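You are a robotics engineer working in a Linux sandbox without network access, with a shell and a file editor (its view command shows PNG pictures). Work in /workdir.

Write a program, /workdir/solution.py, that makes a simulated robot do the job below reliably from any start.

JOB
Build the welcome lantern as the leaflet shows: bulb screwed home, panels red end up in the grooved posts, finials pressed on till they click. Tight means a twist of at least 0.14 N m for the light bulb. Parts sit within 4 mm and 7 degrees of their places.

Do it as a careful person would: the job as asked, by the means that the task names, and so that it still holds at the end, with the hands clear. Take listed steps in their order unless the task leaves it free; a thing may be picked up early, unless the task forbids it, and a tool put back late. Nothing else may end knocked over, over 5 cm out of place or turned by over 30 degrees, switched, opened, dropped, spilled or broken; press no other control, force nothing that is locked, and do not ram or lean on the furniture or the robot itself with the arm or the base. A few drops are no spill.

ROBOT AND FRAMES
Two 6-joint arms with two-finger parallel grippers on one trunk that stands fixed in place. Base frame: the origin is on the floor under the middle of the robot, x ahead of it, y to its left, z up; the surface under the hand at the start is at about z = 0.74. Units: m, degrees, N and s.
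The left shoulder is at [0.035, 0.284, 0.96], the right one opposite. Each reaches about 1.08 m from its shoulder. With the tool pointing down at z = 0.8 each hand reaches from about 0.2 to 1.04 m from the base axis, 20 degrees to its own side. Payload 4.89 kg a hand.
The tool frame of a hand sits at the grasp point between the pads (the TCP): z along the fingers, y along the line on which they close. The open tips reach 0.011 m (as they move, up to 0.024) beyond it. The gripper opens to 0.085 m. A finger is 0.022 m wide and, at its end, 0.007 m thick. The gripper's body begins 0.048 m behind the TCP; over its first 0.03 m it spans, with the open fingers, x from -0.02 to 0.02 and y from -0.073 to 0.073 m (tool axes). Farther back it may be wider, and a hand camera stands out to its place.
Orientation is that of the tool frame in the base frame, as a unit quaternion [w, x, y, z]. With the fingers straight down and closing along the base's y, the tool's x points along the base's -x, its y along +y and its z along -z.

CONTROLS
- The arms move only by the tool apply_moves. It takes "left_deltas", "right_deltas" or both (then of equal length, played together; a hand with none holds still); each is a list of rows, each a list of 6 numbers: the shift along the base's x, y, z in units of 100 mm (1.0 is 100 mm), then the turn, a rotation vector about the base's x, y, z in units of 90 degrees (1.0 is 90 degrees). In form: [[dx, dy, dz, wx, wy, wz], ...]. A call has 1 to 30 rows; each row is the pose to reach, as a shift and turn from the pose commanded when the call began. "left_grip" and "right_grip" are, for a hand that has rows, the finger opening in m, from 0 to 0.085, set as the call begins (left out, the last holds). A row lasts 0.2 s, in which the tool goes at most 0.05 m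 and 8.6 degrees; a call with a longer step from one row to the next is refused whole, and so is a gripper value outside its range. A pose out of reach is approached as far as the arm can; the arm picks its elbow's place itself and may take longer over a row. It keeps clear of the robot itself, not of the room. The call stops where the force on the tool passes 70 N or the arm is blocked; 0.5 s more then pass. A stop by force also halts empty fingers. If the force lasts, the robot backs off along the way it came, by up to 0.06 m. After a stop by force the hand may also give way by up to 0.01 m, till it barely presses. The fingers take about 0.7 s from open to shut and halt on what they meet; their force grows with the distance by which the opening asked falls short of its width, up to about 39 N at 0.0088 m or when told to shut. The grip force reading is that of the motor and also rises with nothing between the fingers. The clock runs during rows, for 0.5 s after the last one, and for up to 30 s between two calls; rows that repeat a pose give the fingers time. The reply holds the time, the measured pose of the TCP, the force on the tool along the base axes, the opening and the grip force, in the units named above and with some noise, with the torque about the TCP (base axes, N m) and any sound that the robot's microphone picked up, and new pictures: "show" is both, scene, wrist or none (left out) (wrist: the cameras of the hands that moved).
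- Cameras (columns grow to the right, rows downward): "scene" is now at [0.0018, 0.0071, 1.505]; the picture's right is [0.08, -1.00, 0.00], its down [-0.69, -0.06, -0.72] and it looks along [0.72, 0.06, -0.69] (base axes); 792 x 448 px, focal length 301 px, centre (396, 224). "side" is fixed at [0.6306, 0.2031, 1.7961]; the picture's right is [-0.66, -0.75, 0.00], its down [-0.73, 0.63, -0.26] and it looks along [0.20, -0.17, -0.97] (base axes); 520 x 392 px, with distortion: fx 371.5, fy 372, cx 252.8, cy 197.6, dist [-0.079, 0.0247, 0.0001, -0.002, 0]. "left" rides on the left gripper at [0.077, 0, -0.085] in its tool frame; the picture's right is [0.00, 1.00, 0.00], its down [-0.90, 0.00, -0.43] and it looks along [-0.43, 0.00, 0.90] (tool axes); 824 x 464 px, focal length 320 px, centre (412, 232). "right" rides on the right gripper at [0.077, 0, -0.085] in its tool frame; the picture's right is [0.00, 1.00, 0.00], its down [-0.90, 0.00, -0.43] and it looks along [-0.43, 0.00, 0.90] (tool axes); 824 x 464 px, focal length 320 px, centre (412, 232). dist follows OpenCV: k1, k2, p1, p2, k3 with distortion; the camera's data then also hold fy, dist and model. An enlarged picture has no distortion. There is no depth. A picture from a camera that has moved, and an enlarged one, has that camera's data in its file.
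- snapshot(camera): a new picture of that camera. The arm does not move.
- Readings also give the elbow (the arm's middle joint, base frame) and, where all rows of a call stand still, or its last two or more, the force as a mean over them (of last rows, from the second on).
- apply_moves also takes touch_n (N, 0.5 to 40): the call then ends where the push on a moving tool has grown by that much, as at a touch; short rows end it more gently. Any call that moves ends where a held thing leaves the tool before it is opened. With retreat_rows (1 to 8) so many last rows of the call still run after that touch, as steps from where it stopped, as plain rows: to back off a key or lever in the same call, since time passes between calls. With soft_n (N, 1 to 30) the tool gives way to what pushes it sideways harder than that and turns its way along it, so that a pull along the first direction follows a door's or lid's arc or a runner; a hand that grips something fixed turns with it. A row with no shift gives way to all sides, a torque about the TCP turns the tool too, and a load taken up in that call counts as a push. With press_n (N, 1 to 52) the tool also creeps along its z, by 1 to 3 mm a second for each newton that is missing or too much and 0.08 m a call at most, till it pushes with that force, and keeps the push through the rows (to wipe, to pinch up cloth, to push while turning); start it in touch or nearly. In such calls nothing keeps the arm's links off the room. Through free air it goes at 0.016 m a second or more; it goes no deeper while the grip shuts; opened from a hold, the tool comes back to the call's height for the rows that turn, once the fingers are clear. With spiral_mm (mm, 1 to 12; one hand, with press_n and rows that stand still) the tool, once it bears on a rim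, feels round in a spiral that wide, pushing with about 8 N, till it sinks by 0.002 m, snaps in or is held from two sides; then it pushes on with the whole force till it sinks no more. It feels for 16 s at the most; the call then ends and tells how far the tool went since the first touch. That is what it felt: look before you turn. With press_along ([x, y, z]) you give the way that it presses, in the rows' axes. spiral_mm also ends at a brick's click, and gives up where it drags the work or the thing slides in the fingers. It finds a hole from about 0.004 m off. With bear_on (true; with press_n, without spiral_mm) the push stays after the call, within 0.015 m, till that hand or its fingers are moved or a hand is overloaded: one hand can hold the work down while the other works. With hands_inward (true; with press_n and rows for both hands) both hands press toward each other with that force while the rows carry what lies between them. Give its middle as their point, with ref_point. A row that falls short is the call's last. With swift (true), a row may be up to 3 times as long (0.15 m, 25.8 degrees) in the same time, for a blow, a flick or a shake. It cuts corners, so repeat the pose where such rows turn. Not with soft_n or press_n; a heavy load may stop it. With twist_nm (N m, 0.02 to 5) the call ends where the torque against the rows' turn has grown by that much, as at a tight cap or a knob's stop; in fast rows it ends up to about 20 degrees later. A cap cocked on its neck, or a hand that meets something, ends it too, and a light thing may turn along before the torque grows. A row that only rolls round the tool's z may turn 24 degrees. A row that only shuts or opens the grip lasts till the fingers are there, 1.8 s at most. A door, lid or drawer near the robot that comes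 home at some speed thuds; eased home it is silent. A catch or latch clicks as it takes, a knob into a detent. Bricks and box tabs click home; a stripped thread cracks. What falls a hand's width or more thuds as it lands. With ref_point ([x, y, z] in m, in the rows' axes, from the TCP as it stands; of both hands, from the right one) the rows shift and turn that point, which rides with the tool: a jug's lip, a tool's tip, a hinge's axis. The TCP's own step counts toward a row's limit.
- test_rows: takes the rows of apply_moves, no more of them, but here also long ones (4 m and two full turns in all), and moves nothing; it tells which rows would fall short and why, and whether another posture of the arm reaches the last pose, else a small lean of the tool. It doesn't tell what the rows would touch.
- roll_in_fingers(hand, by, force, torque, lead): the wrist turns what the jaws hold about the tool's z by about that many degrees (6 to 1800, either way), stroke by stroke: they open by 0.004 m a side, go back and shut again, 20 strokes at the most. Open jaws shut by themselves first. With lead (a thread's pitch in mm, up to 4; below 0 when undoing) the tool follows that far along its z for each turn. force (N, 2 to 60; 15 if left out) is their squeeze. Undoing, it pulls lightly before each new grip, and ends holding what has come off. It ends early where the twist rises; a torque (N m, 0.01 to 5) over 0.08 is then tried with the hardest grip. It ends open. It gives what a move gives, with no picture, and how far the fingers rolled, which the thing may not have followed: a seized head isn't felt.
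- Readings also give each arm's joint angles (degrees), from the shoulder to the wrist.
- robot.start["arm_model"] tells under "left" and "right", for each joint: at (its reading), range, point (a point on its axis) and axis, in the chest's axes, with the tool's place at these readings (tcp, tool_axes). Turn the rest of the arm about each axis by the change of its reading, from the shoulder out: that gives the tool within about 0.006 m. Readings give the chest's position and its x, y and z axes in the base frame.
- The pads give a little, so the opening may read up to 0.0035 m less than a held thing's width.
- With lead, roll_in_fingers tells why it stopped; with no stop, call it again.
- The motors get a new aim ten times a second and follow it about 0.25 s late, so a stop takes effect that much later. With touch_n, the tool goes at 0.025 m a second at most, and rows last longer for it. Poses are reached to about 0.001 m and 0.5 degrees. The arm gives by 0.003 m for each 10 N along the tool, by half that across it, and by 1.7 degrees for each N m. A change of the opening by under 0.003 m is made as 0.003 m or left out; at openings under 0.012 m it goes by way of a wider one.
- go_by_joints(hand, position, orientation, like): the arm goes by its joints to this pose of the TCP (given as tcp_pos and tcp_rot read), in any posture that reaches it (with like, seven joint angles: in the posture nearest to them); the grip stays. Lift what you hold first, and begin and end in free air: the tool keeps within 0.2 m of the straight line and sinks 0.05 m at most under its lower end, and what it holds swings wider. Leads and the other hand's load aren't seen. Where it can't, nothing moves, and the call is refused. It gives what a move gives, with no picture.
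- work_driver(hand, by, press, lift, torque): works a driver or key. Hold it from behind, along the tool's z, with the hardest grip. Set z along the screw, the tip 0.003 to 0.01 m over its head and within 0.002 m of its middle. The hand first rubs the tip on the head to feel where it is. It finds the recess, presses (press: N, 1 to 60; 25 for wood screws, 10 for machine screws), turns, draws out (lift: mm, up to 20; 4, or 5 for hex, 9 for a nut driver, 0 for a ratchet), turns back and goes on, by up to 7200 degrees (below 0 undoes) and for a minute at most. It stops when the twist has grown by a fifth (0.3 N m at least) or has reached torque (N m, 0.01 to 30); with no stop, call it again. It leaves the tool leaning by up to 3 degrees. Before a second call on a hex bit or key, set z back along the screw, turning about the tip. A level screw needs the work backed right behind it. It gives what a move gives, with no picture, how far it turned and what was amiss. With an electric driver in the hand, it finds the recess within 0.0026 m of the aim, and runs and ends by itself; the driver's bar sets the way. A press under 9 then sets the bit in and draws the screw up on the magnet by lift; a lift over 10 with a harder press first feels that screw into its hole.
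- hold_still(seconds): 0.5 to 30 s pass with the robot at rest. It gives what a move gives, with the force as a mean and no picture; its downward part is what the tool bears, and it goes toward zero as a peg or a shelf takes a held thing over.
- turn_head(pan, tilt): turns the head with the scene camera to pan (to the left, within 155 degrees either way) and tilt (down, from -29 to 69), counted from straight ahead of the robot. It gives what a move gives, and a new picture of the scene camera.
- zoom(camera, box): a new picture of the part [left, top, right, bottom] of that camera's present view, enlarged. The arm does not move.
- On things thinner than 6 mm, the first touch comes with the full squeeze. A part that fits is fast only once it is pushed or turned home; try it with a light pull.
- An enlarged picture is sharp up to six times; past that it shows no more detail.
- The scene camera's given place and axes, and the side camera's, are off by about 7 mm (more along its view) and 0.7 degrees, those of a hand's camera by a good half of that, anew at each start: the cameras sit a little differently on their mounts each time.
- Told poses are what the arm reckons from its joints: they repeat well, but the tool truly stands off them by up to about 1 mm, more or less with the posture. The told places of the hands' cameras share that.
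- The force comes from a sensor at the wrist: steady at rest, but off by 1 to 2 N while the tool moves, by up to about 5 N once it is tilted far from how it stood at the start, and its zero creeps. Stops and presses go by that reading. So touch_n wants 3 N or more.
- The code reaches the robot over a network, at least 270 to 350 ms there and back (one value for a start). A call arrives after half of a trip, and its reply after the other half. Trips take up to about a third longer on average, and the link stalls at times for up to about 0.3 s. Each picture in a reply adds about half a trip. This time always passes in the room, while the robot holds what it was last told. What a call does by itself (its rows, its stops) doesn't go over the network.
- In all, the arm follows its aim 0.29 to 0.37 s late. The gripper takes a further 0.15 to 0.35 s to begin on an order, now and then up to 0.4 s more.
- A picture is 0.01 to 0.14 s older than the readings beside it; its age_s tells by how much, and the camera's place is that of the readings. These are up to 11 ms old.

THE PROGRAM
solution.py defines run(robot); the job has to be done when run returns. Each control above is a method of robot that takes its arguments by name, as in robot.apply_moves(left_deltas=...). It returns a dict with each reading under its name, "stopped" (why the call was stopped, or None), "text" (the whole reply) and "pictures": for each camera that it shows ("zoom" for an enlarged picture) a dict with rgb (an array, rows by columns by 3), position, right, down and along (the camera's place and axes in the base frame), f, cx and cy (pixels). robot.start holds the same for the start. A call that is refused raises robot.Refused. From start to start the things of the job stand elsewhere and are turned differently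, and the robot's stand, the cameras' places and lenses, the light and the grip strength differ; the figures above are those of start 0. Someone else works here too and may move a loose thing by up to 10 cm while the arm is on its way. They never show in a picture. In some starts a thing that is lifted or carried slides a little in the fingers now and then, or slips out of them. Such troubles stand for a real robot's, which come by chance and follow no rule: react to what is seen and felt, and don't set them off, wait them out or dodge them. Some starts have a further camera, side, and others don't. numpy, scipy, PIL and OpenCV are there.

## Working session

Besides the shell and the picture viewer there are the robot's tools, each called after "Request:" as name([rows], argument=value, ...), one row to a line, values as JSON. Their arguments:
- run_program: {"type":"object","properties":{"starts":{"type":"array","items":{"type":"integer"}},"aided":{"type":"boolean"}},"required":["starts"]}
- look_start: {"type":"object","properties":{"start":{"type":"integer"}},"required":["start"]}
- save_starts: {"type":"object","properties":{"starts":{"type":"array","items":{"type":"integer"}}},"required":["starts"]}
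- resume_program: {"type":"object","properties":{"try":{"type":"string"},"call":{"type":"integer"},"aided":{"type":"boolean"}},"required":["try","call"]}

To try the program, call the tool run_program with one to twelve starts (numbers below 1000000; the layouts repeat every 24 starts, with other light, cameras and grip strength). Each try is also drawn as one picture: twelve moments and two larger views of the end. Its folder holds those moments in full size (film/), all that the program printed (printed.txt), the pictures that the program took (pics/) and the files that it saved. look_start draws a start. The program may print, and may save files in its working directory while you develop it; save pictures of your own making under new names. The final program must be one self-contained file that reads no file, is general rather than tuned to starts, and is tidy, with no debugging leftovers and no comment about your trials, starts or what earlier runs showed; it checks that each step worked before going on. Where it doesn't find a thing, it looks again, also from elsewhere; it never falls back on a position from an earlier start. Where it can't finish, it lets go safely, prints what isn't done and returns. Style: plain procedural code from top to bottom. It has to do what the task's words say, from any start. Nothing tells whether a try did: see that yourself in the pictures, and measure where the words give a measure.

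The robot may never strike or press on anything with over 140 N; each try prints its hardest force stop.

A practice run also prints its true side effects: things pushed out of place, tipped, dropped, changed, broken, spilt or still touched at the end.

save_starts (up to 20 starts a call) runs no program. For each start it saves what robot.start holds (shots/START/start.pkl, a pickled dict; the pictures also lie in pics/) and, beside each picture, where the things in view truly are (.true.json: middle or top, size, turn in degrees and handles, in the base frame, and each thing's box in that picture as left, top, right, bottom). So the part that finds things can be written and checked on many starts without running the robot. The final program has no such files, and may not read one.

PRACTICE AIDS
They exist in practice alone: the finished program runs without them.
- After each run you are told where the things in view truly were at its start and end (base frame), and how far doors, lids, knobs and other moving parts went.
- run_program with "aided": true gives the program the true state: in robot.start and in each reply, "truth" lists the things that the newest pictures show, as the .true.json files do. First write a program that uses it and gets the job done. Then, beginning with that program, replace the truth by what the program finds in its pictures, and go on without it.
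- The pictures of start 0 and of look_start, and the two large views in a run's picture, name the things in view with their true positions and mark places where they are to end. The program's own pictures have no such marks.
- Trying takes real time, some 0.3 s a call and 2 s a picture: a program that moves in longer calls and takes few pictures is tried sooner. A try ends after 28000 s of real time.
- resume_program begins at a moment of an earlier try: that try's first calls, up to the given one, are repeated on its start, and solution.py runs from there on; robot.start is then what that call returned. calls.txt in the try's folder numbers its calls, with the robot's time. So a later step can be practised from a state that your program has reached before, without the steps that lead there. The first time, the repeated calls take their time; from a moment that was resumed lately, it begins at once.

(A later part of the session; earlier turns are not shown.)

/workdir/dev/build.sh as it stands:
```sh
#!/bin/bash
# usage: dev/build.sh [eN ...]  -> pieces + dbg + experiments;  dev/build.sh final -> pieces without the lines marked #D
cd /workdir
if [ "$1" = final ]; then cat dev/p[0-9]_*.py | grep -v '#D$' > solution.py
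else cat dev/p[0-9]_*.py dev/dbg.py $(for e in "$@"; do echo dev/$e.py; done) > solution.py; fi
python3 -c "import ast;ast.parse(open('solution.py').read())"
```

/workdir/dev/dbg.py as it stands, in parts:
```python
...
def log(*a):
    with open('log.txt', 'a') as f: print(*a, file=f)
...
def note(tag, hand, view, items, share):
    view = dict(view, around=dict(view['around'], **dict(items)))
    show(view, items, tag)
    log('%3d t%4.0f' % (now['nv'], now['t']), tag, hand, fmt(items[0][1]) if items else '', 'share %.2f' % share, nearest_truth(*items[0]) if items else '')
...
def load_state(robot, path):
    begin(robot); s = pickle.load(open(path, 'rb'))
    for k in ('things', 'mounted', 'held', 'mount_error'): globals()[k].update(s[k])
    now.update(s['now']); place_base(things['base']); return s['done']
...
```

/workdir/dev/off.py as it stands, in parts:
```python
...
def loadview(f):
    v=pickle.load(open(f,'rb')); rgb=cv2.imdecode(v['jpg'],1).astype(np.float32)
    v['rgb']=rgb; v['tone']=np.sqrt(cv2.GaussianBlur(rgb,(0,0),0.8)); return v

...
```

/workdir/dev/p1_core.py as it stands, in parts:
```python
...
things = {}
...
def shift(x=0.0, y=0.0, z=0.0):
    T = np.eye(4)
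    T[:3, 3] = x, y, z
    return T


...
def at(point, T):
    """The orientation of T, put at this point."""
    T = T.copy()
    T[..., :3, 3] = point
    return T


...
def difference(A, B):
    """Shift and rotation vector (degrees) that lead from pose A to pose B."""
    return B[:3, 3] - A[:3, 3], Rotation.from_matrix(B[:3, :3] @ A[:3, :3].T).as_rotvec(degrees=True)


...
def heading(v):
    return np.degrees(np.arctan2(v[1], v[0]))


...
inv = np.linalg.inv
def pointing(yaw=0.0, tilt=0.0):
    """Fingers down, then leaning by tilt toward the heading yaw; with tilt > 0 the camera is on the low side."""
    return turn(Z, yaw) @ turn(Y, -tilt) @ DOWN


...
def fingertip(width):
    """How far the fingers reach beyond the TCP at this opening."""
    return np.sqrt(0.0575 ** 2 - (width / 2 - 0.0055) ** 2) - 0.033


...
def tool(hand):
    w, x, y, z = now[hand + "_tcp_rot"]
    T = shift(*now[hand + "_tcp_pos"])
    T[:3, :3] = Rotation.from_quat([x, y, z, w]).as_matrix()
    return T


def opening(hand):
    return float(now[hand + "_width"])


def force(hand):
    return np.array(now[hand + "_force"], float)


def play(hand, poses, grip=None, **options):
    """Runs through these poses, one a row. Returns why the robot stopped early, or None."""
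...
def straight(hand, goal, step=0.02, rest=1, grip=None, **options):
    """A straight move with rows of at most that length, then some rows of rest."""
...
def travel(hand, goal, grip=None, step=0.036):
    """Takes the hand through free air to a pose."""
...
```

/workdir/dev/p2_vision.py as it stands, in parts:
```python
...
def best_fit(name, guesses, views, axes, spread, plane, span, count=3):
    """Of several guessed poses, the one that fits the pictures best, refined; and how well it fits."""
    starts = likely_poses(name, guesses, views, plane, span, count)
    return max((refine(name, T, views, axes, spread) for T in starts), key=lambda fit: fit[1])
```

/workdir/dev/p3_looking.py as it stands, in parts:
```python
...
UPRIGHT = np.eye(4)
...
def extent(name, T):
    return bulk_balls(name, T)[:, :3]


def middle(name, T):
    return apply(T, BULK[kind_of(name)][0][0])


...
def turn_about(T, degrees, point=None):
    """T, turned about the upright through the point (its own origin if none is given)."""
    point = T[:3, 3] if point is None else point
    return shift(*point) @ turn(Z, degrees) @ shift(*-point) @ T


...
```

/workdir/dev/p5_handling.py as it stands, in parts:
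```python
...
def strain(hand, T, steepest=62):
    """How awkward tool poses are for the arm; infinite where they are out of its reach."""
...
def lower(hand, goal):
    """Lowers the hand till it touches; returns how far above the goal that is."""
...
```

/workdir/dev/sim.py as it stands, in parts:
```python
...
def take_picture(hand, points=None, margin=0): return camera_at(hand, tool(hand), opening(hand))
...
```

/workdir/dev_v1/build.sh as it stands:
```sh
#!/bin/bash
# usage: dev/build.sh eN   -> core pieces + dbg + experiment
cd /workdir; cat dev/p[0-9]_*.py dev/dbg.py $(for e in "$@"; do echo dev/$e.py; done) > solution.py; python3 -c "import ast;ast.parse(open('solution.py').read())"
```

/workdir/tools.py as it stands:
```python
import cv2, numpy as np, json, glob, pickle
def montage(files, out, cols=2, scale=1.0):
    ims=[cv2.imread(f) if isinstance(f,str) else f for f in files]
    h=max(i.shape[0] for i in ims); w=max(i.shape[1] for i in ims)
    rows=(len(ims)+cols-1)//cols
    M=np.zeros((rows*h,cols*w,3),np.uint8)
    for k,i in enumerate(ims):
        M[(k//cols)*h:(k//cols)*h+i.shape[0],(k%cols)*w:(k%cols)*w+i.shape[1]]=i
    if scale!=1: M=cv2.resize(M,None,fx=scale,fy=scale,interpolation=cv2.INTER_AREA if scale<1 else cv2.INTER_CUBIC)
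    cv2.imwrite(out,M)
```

```bash
cd /workdir; for s in 1 2 3; do sed -n '/^spot/,$p' runs/020_start$s/log.txt | grep -v "found finial\|found ring\|found bulb" | cut -c1-230; done
```

```text
spot [ 0.68 -0.34  0.74]
  7 t 141 examine panel 1 right (0.895 -0.175 0.873) yaw 9 lean 0>0 share 0.92 err [ 1 -2  0] yaw 9 tilt 2
  8 t 146 examine panel 1 right (0.895 -0.175 0.873) yaw 9 lean 3>-81 share 0.90 err [0 1 0] yaw 9 tilt 2
  9 t 151 examine panel 1 right (0.895 -0.175 0.873) yaw 8 lean 3>-82 share 0.85 err [0 1 0] yaw 9 tilt 2
   grip panel 1 right (0.893 -0.176 0.875) yaw 8 lean 8>-152 [0.0002 0.1518]
   closed on panel 1 0.0044 36.1 [-1.3  0.2  0.1] off [ 0.0001 -0.0004  0.0001]
  edge share panel 1 0.89
  found panel 1 (0.691 -0.433 0.742) yaw 35 lean 90>-55 merit 0.88 err [0 0 0] yaw 35 tilt 90
 16 t 236 examine panel 1 right (0.691 -0.433 0.742) yaw 35 lean 90>-55 share 0.97 err [0 0 0] yaw 35 tilt 90
 17 t 241 examine panel 1 right (0.692 -0.432 0.742) yaw 35 lean 90>-55 share 0.90 err [1 0 0] yaw 35 tilt 90
ready 243.2
touch 0.0005 t 251.8 pos [0.6547, -0.3796, 0.7579] F [-1.0, -0.1, 1.0] T [0.05, -0.17, 0.01] w 0.0793 gf 0.6 ["stopped in row 13 (right hand): the force on the tool changed by as much as was asked; the commanded pose now lies on t
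pressed t 253.7 pos [0.6549, -0.3794, 0.7576] F [-2.8, -0.4, 7.9] T [0.06, -0.09, -0.03] w 0.0801 gf 3.4 []
None
dragged t 257.7 pos [0.625, -0.3801, 0.7586] F [-1.7, -0.3, 9.4] T [0.06, -0.04, -0.02] w 0.0767 gf 3.9 []
want (0.662 -0.433 0.742) yaw 35 lean 90>-55 [ 0.62478944 -0.38027519  0.74194528]
 18 t 263 examine panel 1 right (0.665 -0.430 0.742) yaw 35 lean 90>-55 share 0.96 err [0 0 0] yaw 35 tilt 90
 19 t 268 examine panel 1 right (0.666 -0.430 0.742) yaw 35 lean 90>-55 share 0.89 err [1 0 0] yaw 35 tilt 90
slip (array([0.00489928, 0.00221282, 0.        ]), array([-5.27880593e-18, -6.34817349e-18, -1.02296372e-01]))
touch 0.0002 t 276.8 pos [0.63, -0.378, 0.7575] F [-1.4, -0.4, 0.7] T [0.13, -0.27, 0.0] w 0.0796 gf 0.4 ["stopped in row 13 (right hand): the force on the tool changed by as much as was asked; the commanded pose now lies on the r
pressed t 279.6 pos [0.6308, -0.3778, 0.7587] F [-3.4, 0.4, 11.0] T [0.1, -0.25, -0.08] w 0.0764 gf 5.1 []
None
dragged t 283.6 pos [0.6303, -0.3782, 0.7575] F [-1.5, 0.3, 5.1] T [0.04, -0.06, -0.01] w 0.0801 gf 1.5 []
want (0.694 -0.374 0.742) yaw 95 lean 90>5 [ 0.62999418 -0.37915975  0.74179774]
 20 t 288 examine panel 1 right (0.699 -0.381 0.742) yaw 89 lean 90>-1 share 0.22 err [6 1 0] yaw 78 tilt 90
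lost [([0.629, -0.381, 0.742], 78.0, 90), ([0.902, -0.222, 0.809], 9.0, 2), ([0.909, -0.272, 0.809], 9.0, 2), ([0.916, -0.316, 0.809], 9.0, 2)]
  edge share panel 1 0.84
  found panel 1 (0.692 -0.393 0.742) yaw -102 lean 92>-12 merit 0.85 err [0 1 2] yaw 78 tilt 90
 27 t 349 examine panel 1 right (0.692 -0.393 0.742) yaw -102 lean 92>-12 share 0.70 err [1 1 2] yaw 78 tilt 90
 28 t 354 examine panel 1 right (0.692 -0.393 0.742) yaw -102 lean 90>-12 share 0.86 err [1 1 0] yaw 78 tilt 90
slip (array([-0.00152717, -0.01941514, -0.00024348]), array([ 1.79561183e+02, -1.10442738e+01, -1.25300902e-02]))
touch 0.0005 t 363.2 pos [0.6296, -0.3803, 0.7578] F [-0.9, -0.2, 0.4] T [-0.04, -0.15, 0.0] w 0.0796 gf 0.6 ["stopped in row 14 (right hand): the force on the tool changed by as much as was asked; the commanded pose now lies on t
pressed t 365.8 pos [0.6297, -0.3804, 0.7586] F [-4.0, 0.6, 9.7] T [-0.06, -0.15, -0.02] w 0.0767 gf 4.2 []
      > apply_moves 367.5 stopped in row 5 (right hand): the held thing left the tool; the commanded pose is now the measured one []
stopped in row 5 (right hand): the held thing left the tool; the commanded pose is now the measured one
dragged t 367.5 pos [0.6349, -0.375, 0.7583] F [-0.6, 0.4, -0.1] T [-0.06, -0.06, 0.0] w 0.0796 gf 0.1 ['stopped in row 5 (right hand): the held thing left the tool; the commanded pose is now the measured one']
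want (0.695 -0.397 0.742) yaw -111 lean 90>-21 [ 0.63473206 -0.3749192   0.74220356]
 29 t 372 examine panel 1 right (0.695 -0.397 0.742) yaw -112 lean 90>-22 share 0.97 err [0 1 0] yaw 68 tilt 90
 30 t 377 examine panel 1 right (0.695 -0.398 0.742) yaw -112 lean 90>-22 share 0.83 err [0 0 0] yaw 68 tilt 90
slip (array([ 0.00076956, -0.0001688 ,  0.        ]), array([ 1.11514790e-16,  8.97130310e-17, -1.45323574e+00]))
spot [ 0.69 -0.32  0.74]
  7 t 140 examine panel 1 right (0.853 -0.151 0.873) yaw -179 lean 3>-89 share 0.86 err [0 0 0] yaw 1 tilt 2
  8 t 146 examine panel 1 right (0.853 -0.151 0.873) yaw -179 lean 3>-89 share 0.78 err [0 0 0] yaw 1 tilt 2
  9 t 150 examine panel 1 right (0.853 -0.151 0.873) yaw -178 lean 3>-88 share 0.81 err [0 0 0] yaw 1 tilt 2
   grip panel 1 right (0.853 -0.151 0.874) yaw 2 lean 3>-88 [0.0004 0.1057]
   closed on panel 1 0.0044 28.6 [-0.5  0.6  0.8] off [-0.0007 -0.0003 -0.0002]
      > apply_moves 175.6 None ['heard: thud']
  edge share panel 1 0.87
  found panel 1 (0.761 -0.396 0.742) yaw 45 lean 90>-45 merit 0.89 err [-1 -1  0] yaw -135 tilt 90
 16 t 239 examine panel 1 right (0.761 -0.395 0.742) yaw 45 lean 90>-45 share 0.94 err [0 0 0] yaw -135 tilt 90
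 17 t 244 examine panel 1 right (0.762 -0.396 0.742) yaw 45 lean 90>-45 share 0.78 err [ 0 -1  0] yaw -135 tilt 90
ready 246.0
touch -0.0001 t 252.5 pos [0.7169, -0.3507, 0.7573] F [0.3, 1.1, 1.5] T [-0.11, 0.02, 0.0] w 0.0791 gf 0.7 ["stopped in row 13 (right hand): the force on the tool changed by as much as was asked; the commanded pose now lies on the
pressed t 254.4 pos [0.7171, -0.3505, 0.757] F [-1.2, 1.3, 7.4] T [-0.16, 0.15, -0.01] w 0.08 gf 1.9 []
None
dragged t 257.6 pos [0.6886, -0.3511, 0.7583] F [2.4, 0.9, 7.8] T [-0.09, 0.11, 0.01] w 0.0775 gf 3.6 []
want (0.733 -0.396 0.742) yaw 46 lean 90>-45 [ 0.68757692 -0.35155012  0.74174123]
 18 t 263 examine panel 1 right (0.735 -0.394 0.742) yaw 45 lean 90>-45 share 0.92 err [0 0 0] yaw -135 tilt 90
 19 t 268 examine panel 1 right (0.735 -0.393 0.742) yaw 45 lean 90>-45 share 0.82 err [1 1 0] yaw -135 tilt 90
slip (array([0.00184174, 0.00296328, 0.        ]), array([ 4.63010260e-17, -1.81802941e-17, -2.95691273e-01]))
touch 0.0005 t 276.6 pos [0.69, -0.3486, 0.7576] F [0.2, 0.3, 1.9] T [-0.06, -0.02, 0.02] w 0.0796 gf 0.7 ["stopped in row 13 (right hand): the force on the tool changed by as much as was asked; the commanded pose now lies on the 
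pressed t 278.4 pos [0.6901, -0.3483, 0.7574] F [-1.2, 0.7, 7.1] T [-0.06, 0.04, 0.01] w 0.08 gf 1.6 []
None
dragged t 282.4 pos [0.6902, -0.3484, 0.756] F [-2.0, 0.2, 8.0] T [-0.03, 0.01, -0.02] w 0.0828 gf 3.0 []
want (0.752 -0.332 0.742) yaw 105 lean 90>15 [ 0.69001828 -0.3488141   0.74174123]
 20 t 288 examine panel 1 right (0.756 -0.342 0.742) yaw 96 lean 90>6 share 0.88 err [0 0 0] yaw -84 tilt 90
 21 t 293 examine panel 1 right (0.755 -0.343 0.742) yaw 96 lean 90>6 share 0.90 err [0 0 1] yaw -84 tilt 90
slip (array([ 0.00358282, -0.01027064,  0.00045675]), array([-0.32708356,  0.27611637, -8.54438313]))
touch -0.0006 t 301.4 pos [0.6914, -0.3497, 0.7573] F [-0.2, 0.5, 1.8] T [-0.08, -0.06, 0.02] w 0.0796 gf 0.0 ["stopped in row 13 (right hand): the force on the tool changed by as much as was asked; the commanded pose now lies on 
pressed t 303.3 pos [0.6914, -0.3497, 0.757] F [-2.3, 0.2, 7.7] T [-0.07, -0.03, 0.01] w 0.08 gf 1.1 []
None
dragged t 307.2 pos [0.7119, -0.3294, 0.757] F [-0.6, 0.7, 6.3] T [-0.12, 0.05, -0.01] w 0.0805 gf 1.8 []
want (0.766 -0.365 0.742) yaw 57 lean 90>-33 [ 0.71222772 -0.32969138  0.74256828]
 22 t 312 examine panel 1 right (0.764 -0.363 0.742) yaw 62 lean 90>-28 share 0.29 err [-1 -4  1] yaw -113 tilt 90
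 23 t 317 examine panel 1 right (0.767 -0.356 0.742) yaw 67 lean 90>-23 share 0.85 err [0 0 1] yaw -113 tilt 90
slip (array([0.00097759, 0.00938561, 0.        ]), array([-2.08770180e-17, -1.14892627e-17,  1.03247805e+01]))
spot [ 0.75 -0.31  0.74]
  7 t 140 examine panel 1 right (0.930 -0.251 0.873) yaw -172 lean 0>0 share 0.90 err [ 0 -1  0] yaw 8 tilt 2
  8 t 145 examine panel 1 right (0.931 -0.252 0.873) yaw -172 lean 3>-82 share 0.83 err [0 1 0] yaw 8 tilt 2
  9 t 150 examine panel 1 right (0.931 -0.252 0.873) yaw -172 lean 3>-82 share 0.80 err [0 1 0] yaw 8 tilt 2
   grip panel 1 right (0.929 -0.252 0.875) yaw 7 lean 8>-153 [0.0004 0.0079]
   closed on panel 1 0.0044 33.3 [0.  0.4 0.1] off [-0.0005 -0.0006  0.0005]
  edge share panel 1 0.84
  found panel 1 (0.833 -0.339 0.742) yaw 42 lean 90>-48 merit 0.89 err [-1  0  0] yaw -138 tilt 90
 16 t 238 examine panel 1 right (0.834 -0.338 0.742) yaw 42 lean 90>-48 share 0.95 err [0 1 0] yaw -138 tilt 90
 17 t 243 examine panel 1 right (0.834 -0.337 0.742) yaw 42 lean 90>-48 share 0.85 err [0 1 0] yaw -138 tilt 90
ready 245.7
touch -0.0003 t 254.4 pos [0.7913, -0.2898, 0.7571] F [-0.3, -0.1, 1.4] T [0.02, -0.1, 0.03] w 0.0796 gf 0.7 ["stopped in row 14 (right hand): the force on the tool changed by as much as was asked; the commanded pose now lies on t
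pressed t 256.2 pos [0.7916, -0.2896, 0.7567] F [-1.9, 0.3, 8.2] T [-0.03, -0.02, 0.02] w 0.08 gf 2.5 []
None
dragged t 260.2 pos [0.7623, -0.2905, 0.7598] F [-3.6, -2.3, 13.0] T [0.04, -0.03, 0.0] w 0.0712 gf 5.8 []
want (0.805 -0.338 0.742) yaw 42 lean 90>-48 [ 0.76202195 -0.29073806  0.74203961]
 18 t 265 examine panel 1 right (0.812 -0.333 0.742) yaw 42 lean 90>-48 share 0.92 err [-1  1  0] yaw -138 tilt 90
 19 t 270 examine panel 1 right (0.812 -0.332 0.742) yaw 42 lean 90>-48 share 0.82 err [0 1 0] yaw -138 tilt 90
slip (array([0.00722913, 0.00607582, 0.        ]), array([-5.24602592e-18,  5.32502896e-18,  2.76537147e-01]))
touch -0.0002 t 278.1 pos [0.7695, -0.2852, 0.7572] F [0.3, -0.5, 1.8] T [0.09, 0.01, 0.03] w 0.0796 gf 0.8 ["stopped in row 13 (right hand): the force on the tool changed by as much as was asked; the commanded pose now lies on th
pressed t 279.9 pos [0.7697, -0.285, 0.7569] F [-1.6, -0.3, 8.2] T [0.03, 0.05, 0.01] w 0.08 gf 3.2 []
None
dragged t 283.1 pos [0.77, -0.2849, 0.7567] F [-1.6, -1.1, 9.2] T [0.13, 0.02, -0.14] w 0.08 gf 2.9 []
want (0.832 -0.272 0.742) yaw 102 lean 90>12 [ 0.7695287  -0.28539531  0.74209115]
 20 t 287 examine panel 1 right (0.832 -0.281 0.742) yaw 94 lean 90>4 share 0.96 err [0 1 0] yaw -86 tilt 90
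 21 t 292 examine panel 1 right (0.832 -0.281 0.742) yaw 94 lean 90>4 share 0.83 err [-1  1  0] yaw -86 tilt 90
slip (array([ 0.00014893, -0.00861378,  0.00017019]), array([-0.34753355,  0.04464894, -7.87703803]))
touch -0.0003 t 301.0 pos [0.7686, -0.2852, 0.7574] F [-0.1, -0.5, 1.3] T [0.03, -0.02, 0.03] w 0.0792 gf 0.3 ["stopped in row 13 (right hand): the force on the tool changed by as much as was asked; the commanded pose now lies on 
pressed t 302.8 pos [0.7687, -0.2852, 0.757] F [-2.5, -1.1, 8.7] T [0.06, 0.01, 0.04] w 0.08 gf 3.2 []
None
dragged t 306.1 pos [0.7888, -0.2656, 0.7569] F [-0.8, -1.1, 6.9] T [0.09, 0.07, 0.13] w 0.08 gf 1.3 []
want (0.841 -0.303 0.742) yaw 54 lean 90>-36 [ 0.78854378 -0.26553319  0.74221111]
 22 t 310 examine panel 1 right (0.840 -0.297 0.742) yaw 62 lean 90>-28 share 0.29 err [-1 -1  0] yaw -115 tilt 90
 23 t 315 examine panel 1 right (0.842 -0.292 0.742) yaw 65 lean 90>-25 share 0.85 err [0 1 0] yaw -115 tilt 90
slip (array([0.00151618, 0.01080634, 0.        ]), array([-7.22844653e-18, -3.51082954e-18,  1.08395208e+01]))
```

```bash
cd /workdir; python3 - <<'E'
exec(open('/workdir/dev/off.py').read())
v=loadview(sorted(glob.glob('runs/020_start1/v027*'))[0])
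for t in v['truth']:
    if 'panel' in t['name'] or 'rack' in t['name']: print(t)
E
```

```text
{'name': 'silk panel', 'centre': [0.629, -0.381, 0.742], 'size': [0.098, 0.004, 0.128], 'yaw': 78.0, 'tilt': 90, 'foot_top_z': [0.74, 0.744]}
{'name': 'silk panel', 'centre': [0.902, -0.222, 0.809], 'size': [0.098, 0.004, 0.128], 'yaw': 9.0, 'tilt': 2, 'foot_top_z': [0.745, 0.873]}
{'name': 'silk panel', 'centre': [0.909, -0.272, 0.809], 'size': [0.098, 0.004, 0.128], 'yaw': 9.0, 'tilt': 2, 'foot_top_z': [0.745, 0.873]}
{'name': 'silk panel', 'centre': [0.916, -0.316, 0.809], 'size': [0.098, 0.004, 0.128], 'yaw': 9.0, 'tilt': 2, 'foot_top_z': [0.745, 0.873]}
```

View /workdir/runs/020_start1/film.png

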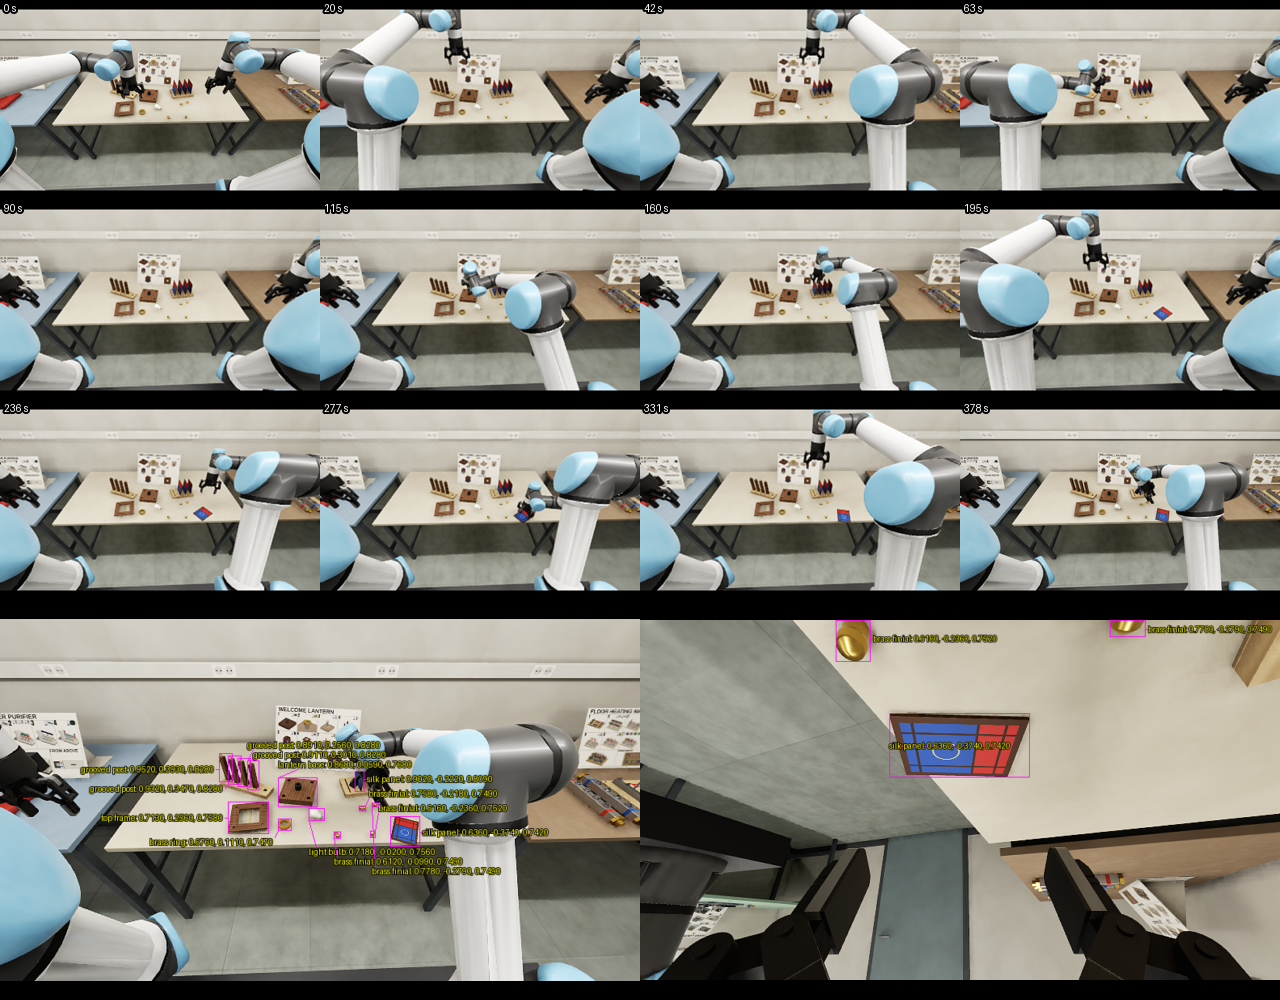

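```bash
cd /workdir
grep -n "hold_still" runs/020_start1/calls.txt runs/020_start3/calls.txt
cat > dev/e14.py <<'E'
def run(robot):
    load_state(robot, '/workdir/runs/020_start3/state_flat.pkl')
    name, hand = 'panel 1', 'right'
    for w, f, d, a, step in ((0.079, 5, (-0.04, -0.03), 0, .005), (0.06, 5, (-0.04, -0.03), 0, .005), (0.06, 8, (-0.04, 0), 0, .005), (0.079, 4, (0, 0), -40, .005), (0.06, 5, (0, 0), 40, .005), (0.06, 8, (0, 0), -40, .005), (0.07, 5, (0, 0), 40, .0025), (0.07, 5, (0, -0.03), -40, .005), (0.07, 14, (0, 0), -40, .005)):
        T = things[name]; c = middle(name, T)
        G = min((at(c + (0.002 + fingertip(w)) * Z, pointing(heading(T[:3, 2]) + k)) for k in (0, 180)), key=lambda G: strain(hand, G)[0])
        travel(hand, shift(z=0.02) @ G, w)
        left = lower(hand, G)
        play(hand, [tool(hand)] * 3, press_n=f)
        S = tool(hand); n = int(0.05 / step)
        poses = [turn_about(shift(d[0] * k / n, d[1] * k / n) @ S, a * k / n) for k in range(1, n + 1)]
        st = play(hand, poses + poses[-1:], press_n=f); F = force(hand); ww = opening(hand)
        want = things[name] = at((tool(hand) @ inv(S) @ T)[:3, 3] * [1, 1, 0] + T[2, 3] * Z, tool(hand) @ inv(S) @ T)
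        straight(hand, shift(z=0.05) @ tool(hand))
        view = take_picture(hand, extent(name, want), 0.03)
        U, share = best_fit(name, [turn_about(want, k, middle(name, want)) for k in sorted(range(-42, 43, 3), key=abs)], [view], UPRIGHT, (.005, .005, 0, 0, 0, 5), (X, Y), 0.02)
        note('drag', hand, view, [(name, U)], share); things[name] = U
        log('RESULT', w, f, d, a, step, st, F, ww, 'slip', ((middle(name, U) - middle(name, want)) * 1000).round(1)[:2], difference(want, U)[1][2].round(1))
E
dev/build.sh e14
```

```text
runs/020_start1/calls.txt:75:75 243.2 s hold_still
runs/020_start3/calls.txt:75:75 245.7 s hold_still
```

Request:
resume_program(try="020_start3", call=75, aided=true)

```text
start 3: the program ran to its end; ended at 368 s after 54 calls; force stops 0; side effects: none; picture: runs/021_start3/film.png
truly, at the start (base frame, m): lantern base middle [0.839, 0.019, 0.768], turned 170.0 degrees; brass ring middle [0.706, -0.079, 0.747], turned -104.0 degrees; grooved post middle [0.878, 0.36, 0.828], turned -87.0 degrees; silk panel middle [0.93, -0.25, 0.809], turned 8.0 degrees; grooved post middle [0.881, 0.31, 0.828], turned 3.0 degrees; silk panel middle [0.937, -0.299, 0.809], turned 8.0 degrees; grooved post middle [0.884, 0.26, 0.828], turned -87.0 degrees; silk panel middle [0.944, -0.349, 0.809], turned 8.0 degrees; grooved post middle [0.886, 0.211, 0.828], turned 93.0 degrees; silk panel middle [0.95, -0.393, 0.809], turned 8.0 degrees; top frame middle [0.724, 0.235, 0.758], turned -104.0 degrees; light bulb middle [0.966, 0.157, 0.756], turned -159.0 degrees; brass finial middle [0.868, -0.123, 0.749], turned 61.0 degrees; brass finial middle [0.998, -0.129, 0.749], turned 3.0 degrees; brass finial middle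 [0.696, -0.213, 0.752], turned -90.0 degrees; brass finial middle [0.67, -0.395, 0.749], turned -37.0 degrees
truly, at the end (base frame, m): lantern base middle [0.839, 0.019, 0.768], turned 170.0 degrees; brass ring middle [0.706, -0.079, 0.747], turned -104.0 degrees; grooved post middle [0.878, 0.36, 0.828], turned -87.0 degrees; silk panel middle [0.685, -0.362, 0.742], turned -174.0 degrees; grooved post middle [0.881, 0.31, 0.828], turned 3.0 degrees; silk panel middle [0.937, -0.3, 0.809], turned 8.0 degrees; grooved post middle [0.884, 0.26, 0.828], turned -87.0 degrees; silk panel middle [0.944, -0.349, 0.809], turned 8.0 degrees; grooved post middle [0.886, 0.211, 0.828], turned 93.0 degrees; silk panel middle [0.95, -0.393, 0.809], turned 8.0 degrees; top frame middle [0.724, 0.235, 0.758], turned -104.0 degrees; light bulb middle [0.966, 0.157, 0.756], turned -159.0 degrees; brass finial middle [0.868, -0.123, 0.749], turned 61.0 degrees; brass finial middle [0.998, -0.129, 0.749], turned 3.0 degrees; brass finial middle [0.696, -0.213, 0.752], turned -90.0 degrees; brass finial middle [0.629, -0.438, 0.75], turned 84.0 degrees
```

```bash
cd /workdir; cut -c1-200 runs/021_start3/log.txt; cat runs/021_start3/printed.txt | tail
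```

```text
  1 t 261 drag right (0.796 -0.368 0.742) yaw 42 lean 90>-48 share 0.72 err [-1  1  0] yaw -138 tilt 90
RESULT 0.079 5 (-0.04, -0.03) 0 0.005 None [1.  1.  5.3] 0.08 slip [-0.4 -0.9] 0.2
  2 t 274 drag right (0.758 -0.397 0.742) yaw 42 lean 90>-48 share 0.75 err [0 0 0] yaw -138 tilt 90
RESULT 0.06 5 (-0.04, -0.03) 0 0.005 None [1.6 0.8 5. ] 0.0604 slip [1.  0.4] 0.0
  3 t 286 drag right (0.719 -0.397 0.742) yaw 42 lean 90>-48 share 0.74 err [0 1 0] yaw -138 tilt 90
RESULT 0.06 8 (-0.04, 0) 0 0.005 None [ 2.3 -0.3  8.7] 0.0612 slip [-0.6  0.8] 0.2
  4 t 299 drag right (0.689 -0.411 0.742) yaw 12 lean 90>-78 share 0.76 err [0 1 0] yaw -168 tilt 90
RESULT 0.079 4 (0, 0) -40 0.005 None [-0.5 -0.8  3.4] 0.0796 slip [0.1 1. ] 9.4
  5 t 312 drag right (0.691 -0.412 0.742) yaw 13 lean 90>-77 share 0.83 err [0 1 0] yaw -167 tilt 90
RESULT 0.06 5 (0, 0) 40 0.005 None [-1.  -0.4  6.1] 0.0608 slip [ 1.3 -1.4] -38.5
  6 t 325 drag right (0.690 -0.410 0.742) yaw 11 lean 90>-79 share 0.68 err [0 0 0] yaw -169 tilt 90
RESULT 0.06 8 (0, 0) -40 0.005 None [-1.2 -1.1  7.8] 0.0608 slip [0.8 2. ] 37.4
  7 t 341 drag right (0.705 -0.409 0.742) yaw 23 lean 90>-67 share 0.84 err [0 0 0] yaw -157 tilt 90
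RESULT 0.07 5 (0, 0) 40 0.0025 None [-1.2 -0.9  5.7] 0.0708 slip [ 1. -2.] -27.8
  8 t 354 drag right (0.691 -0.426 0.742) yaw 8 lean 90>-82 share 0.70 err [0 0 0] yaw -172 tilt 90
RESULT 0.07 5 (0, -0.03) -40 0.005 None [ 0.  -0.2  5. ] 0.0708 slip [ 2.6 16. ] 24.5
      > apply_moves 364.9 stopped in row 3 (right hand): the held thing left the tool; the commanded pose is now the measured one []
  9 t 367 drag right (0.692 -0.425 0.742) yaw 7 lean 90>-83 share 0.76 err [0 1 0] yaw -174 tilt 90
RESULT 0.07 14 (0, 0) -40 0.005 stopped in row 3 (right hand): the held thing left the tool; the commanded pose is now the measured one [-0.7 -1.4  2.6] 0.0676 slip [1.2 1.6] 2.3
```

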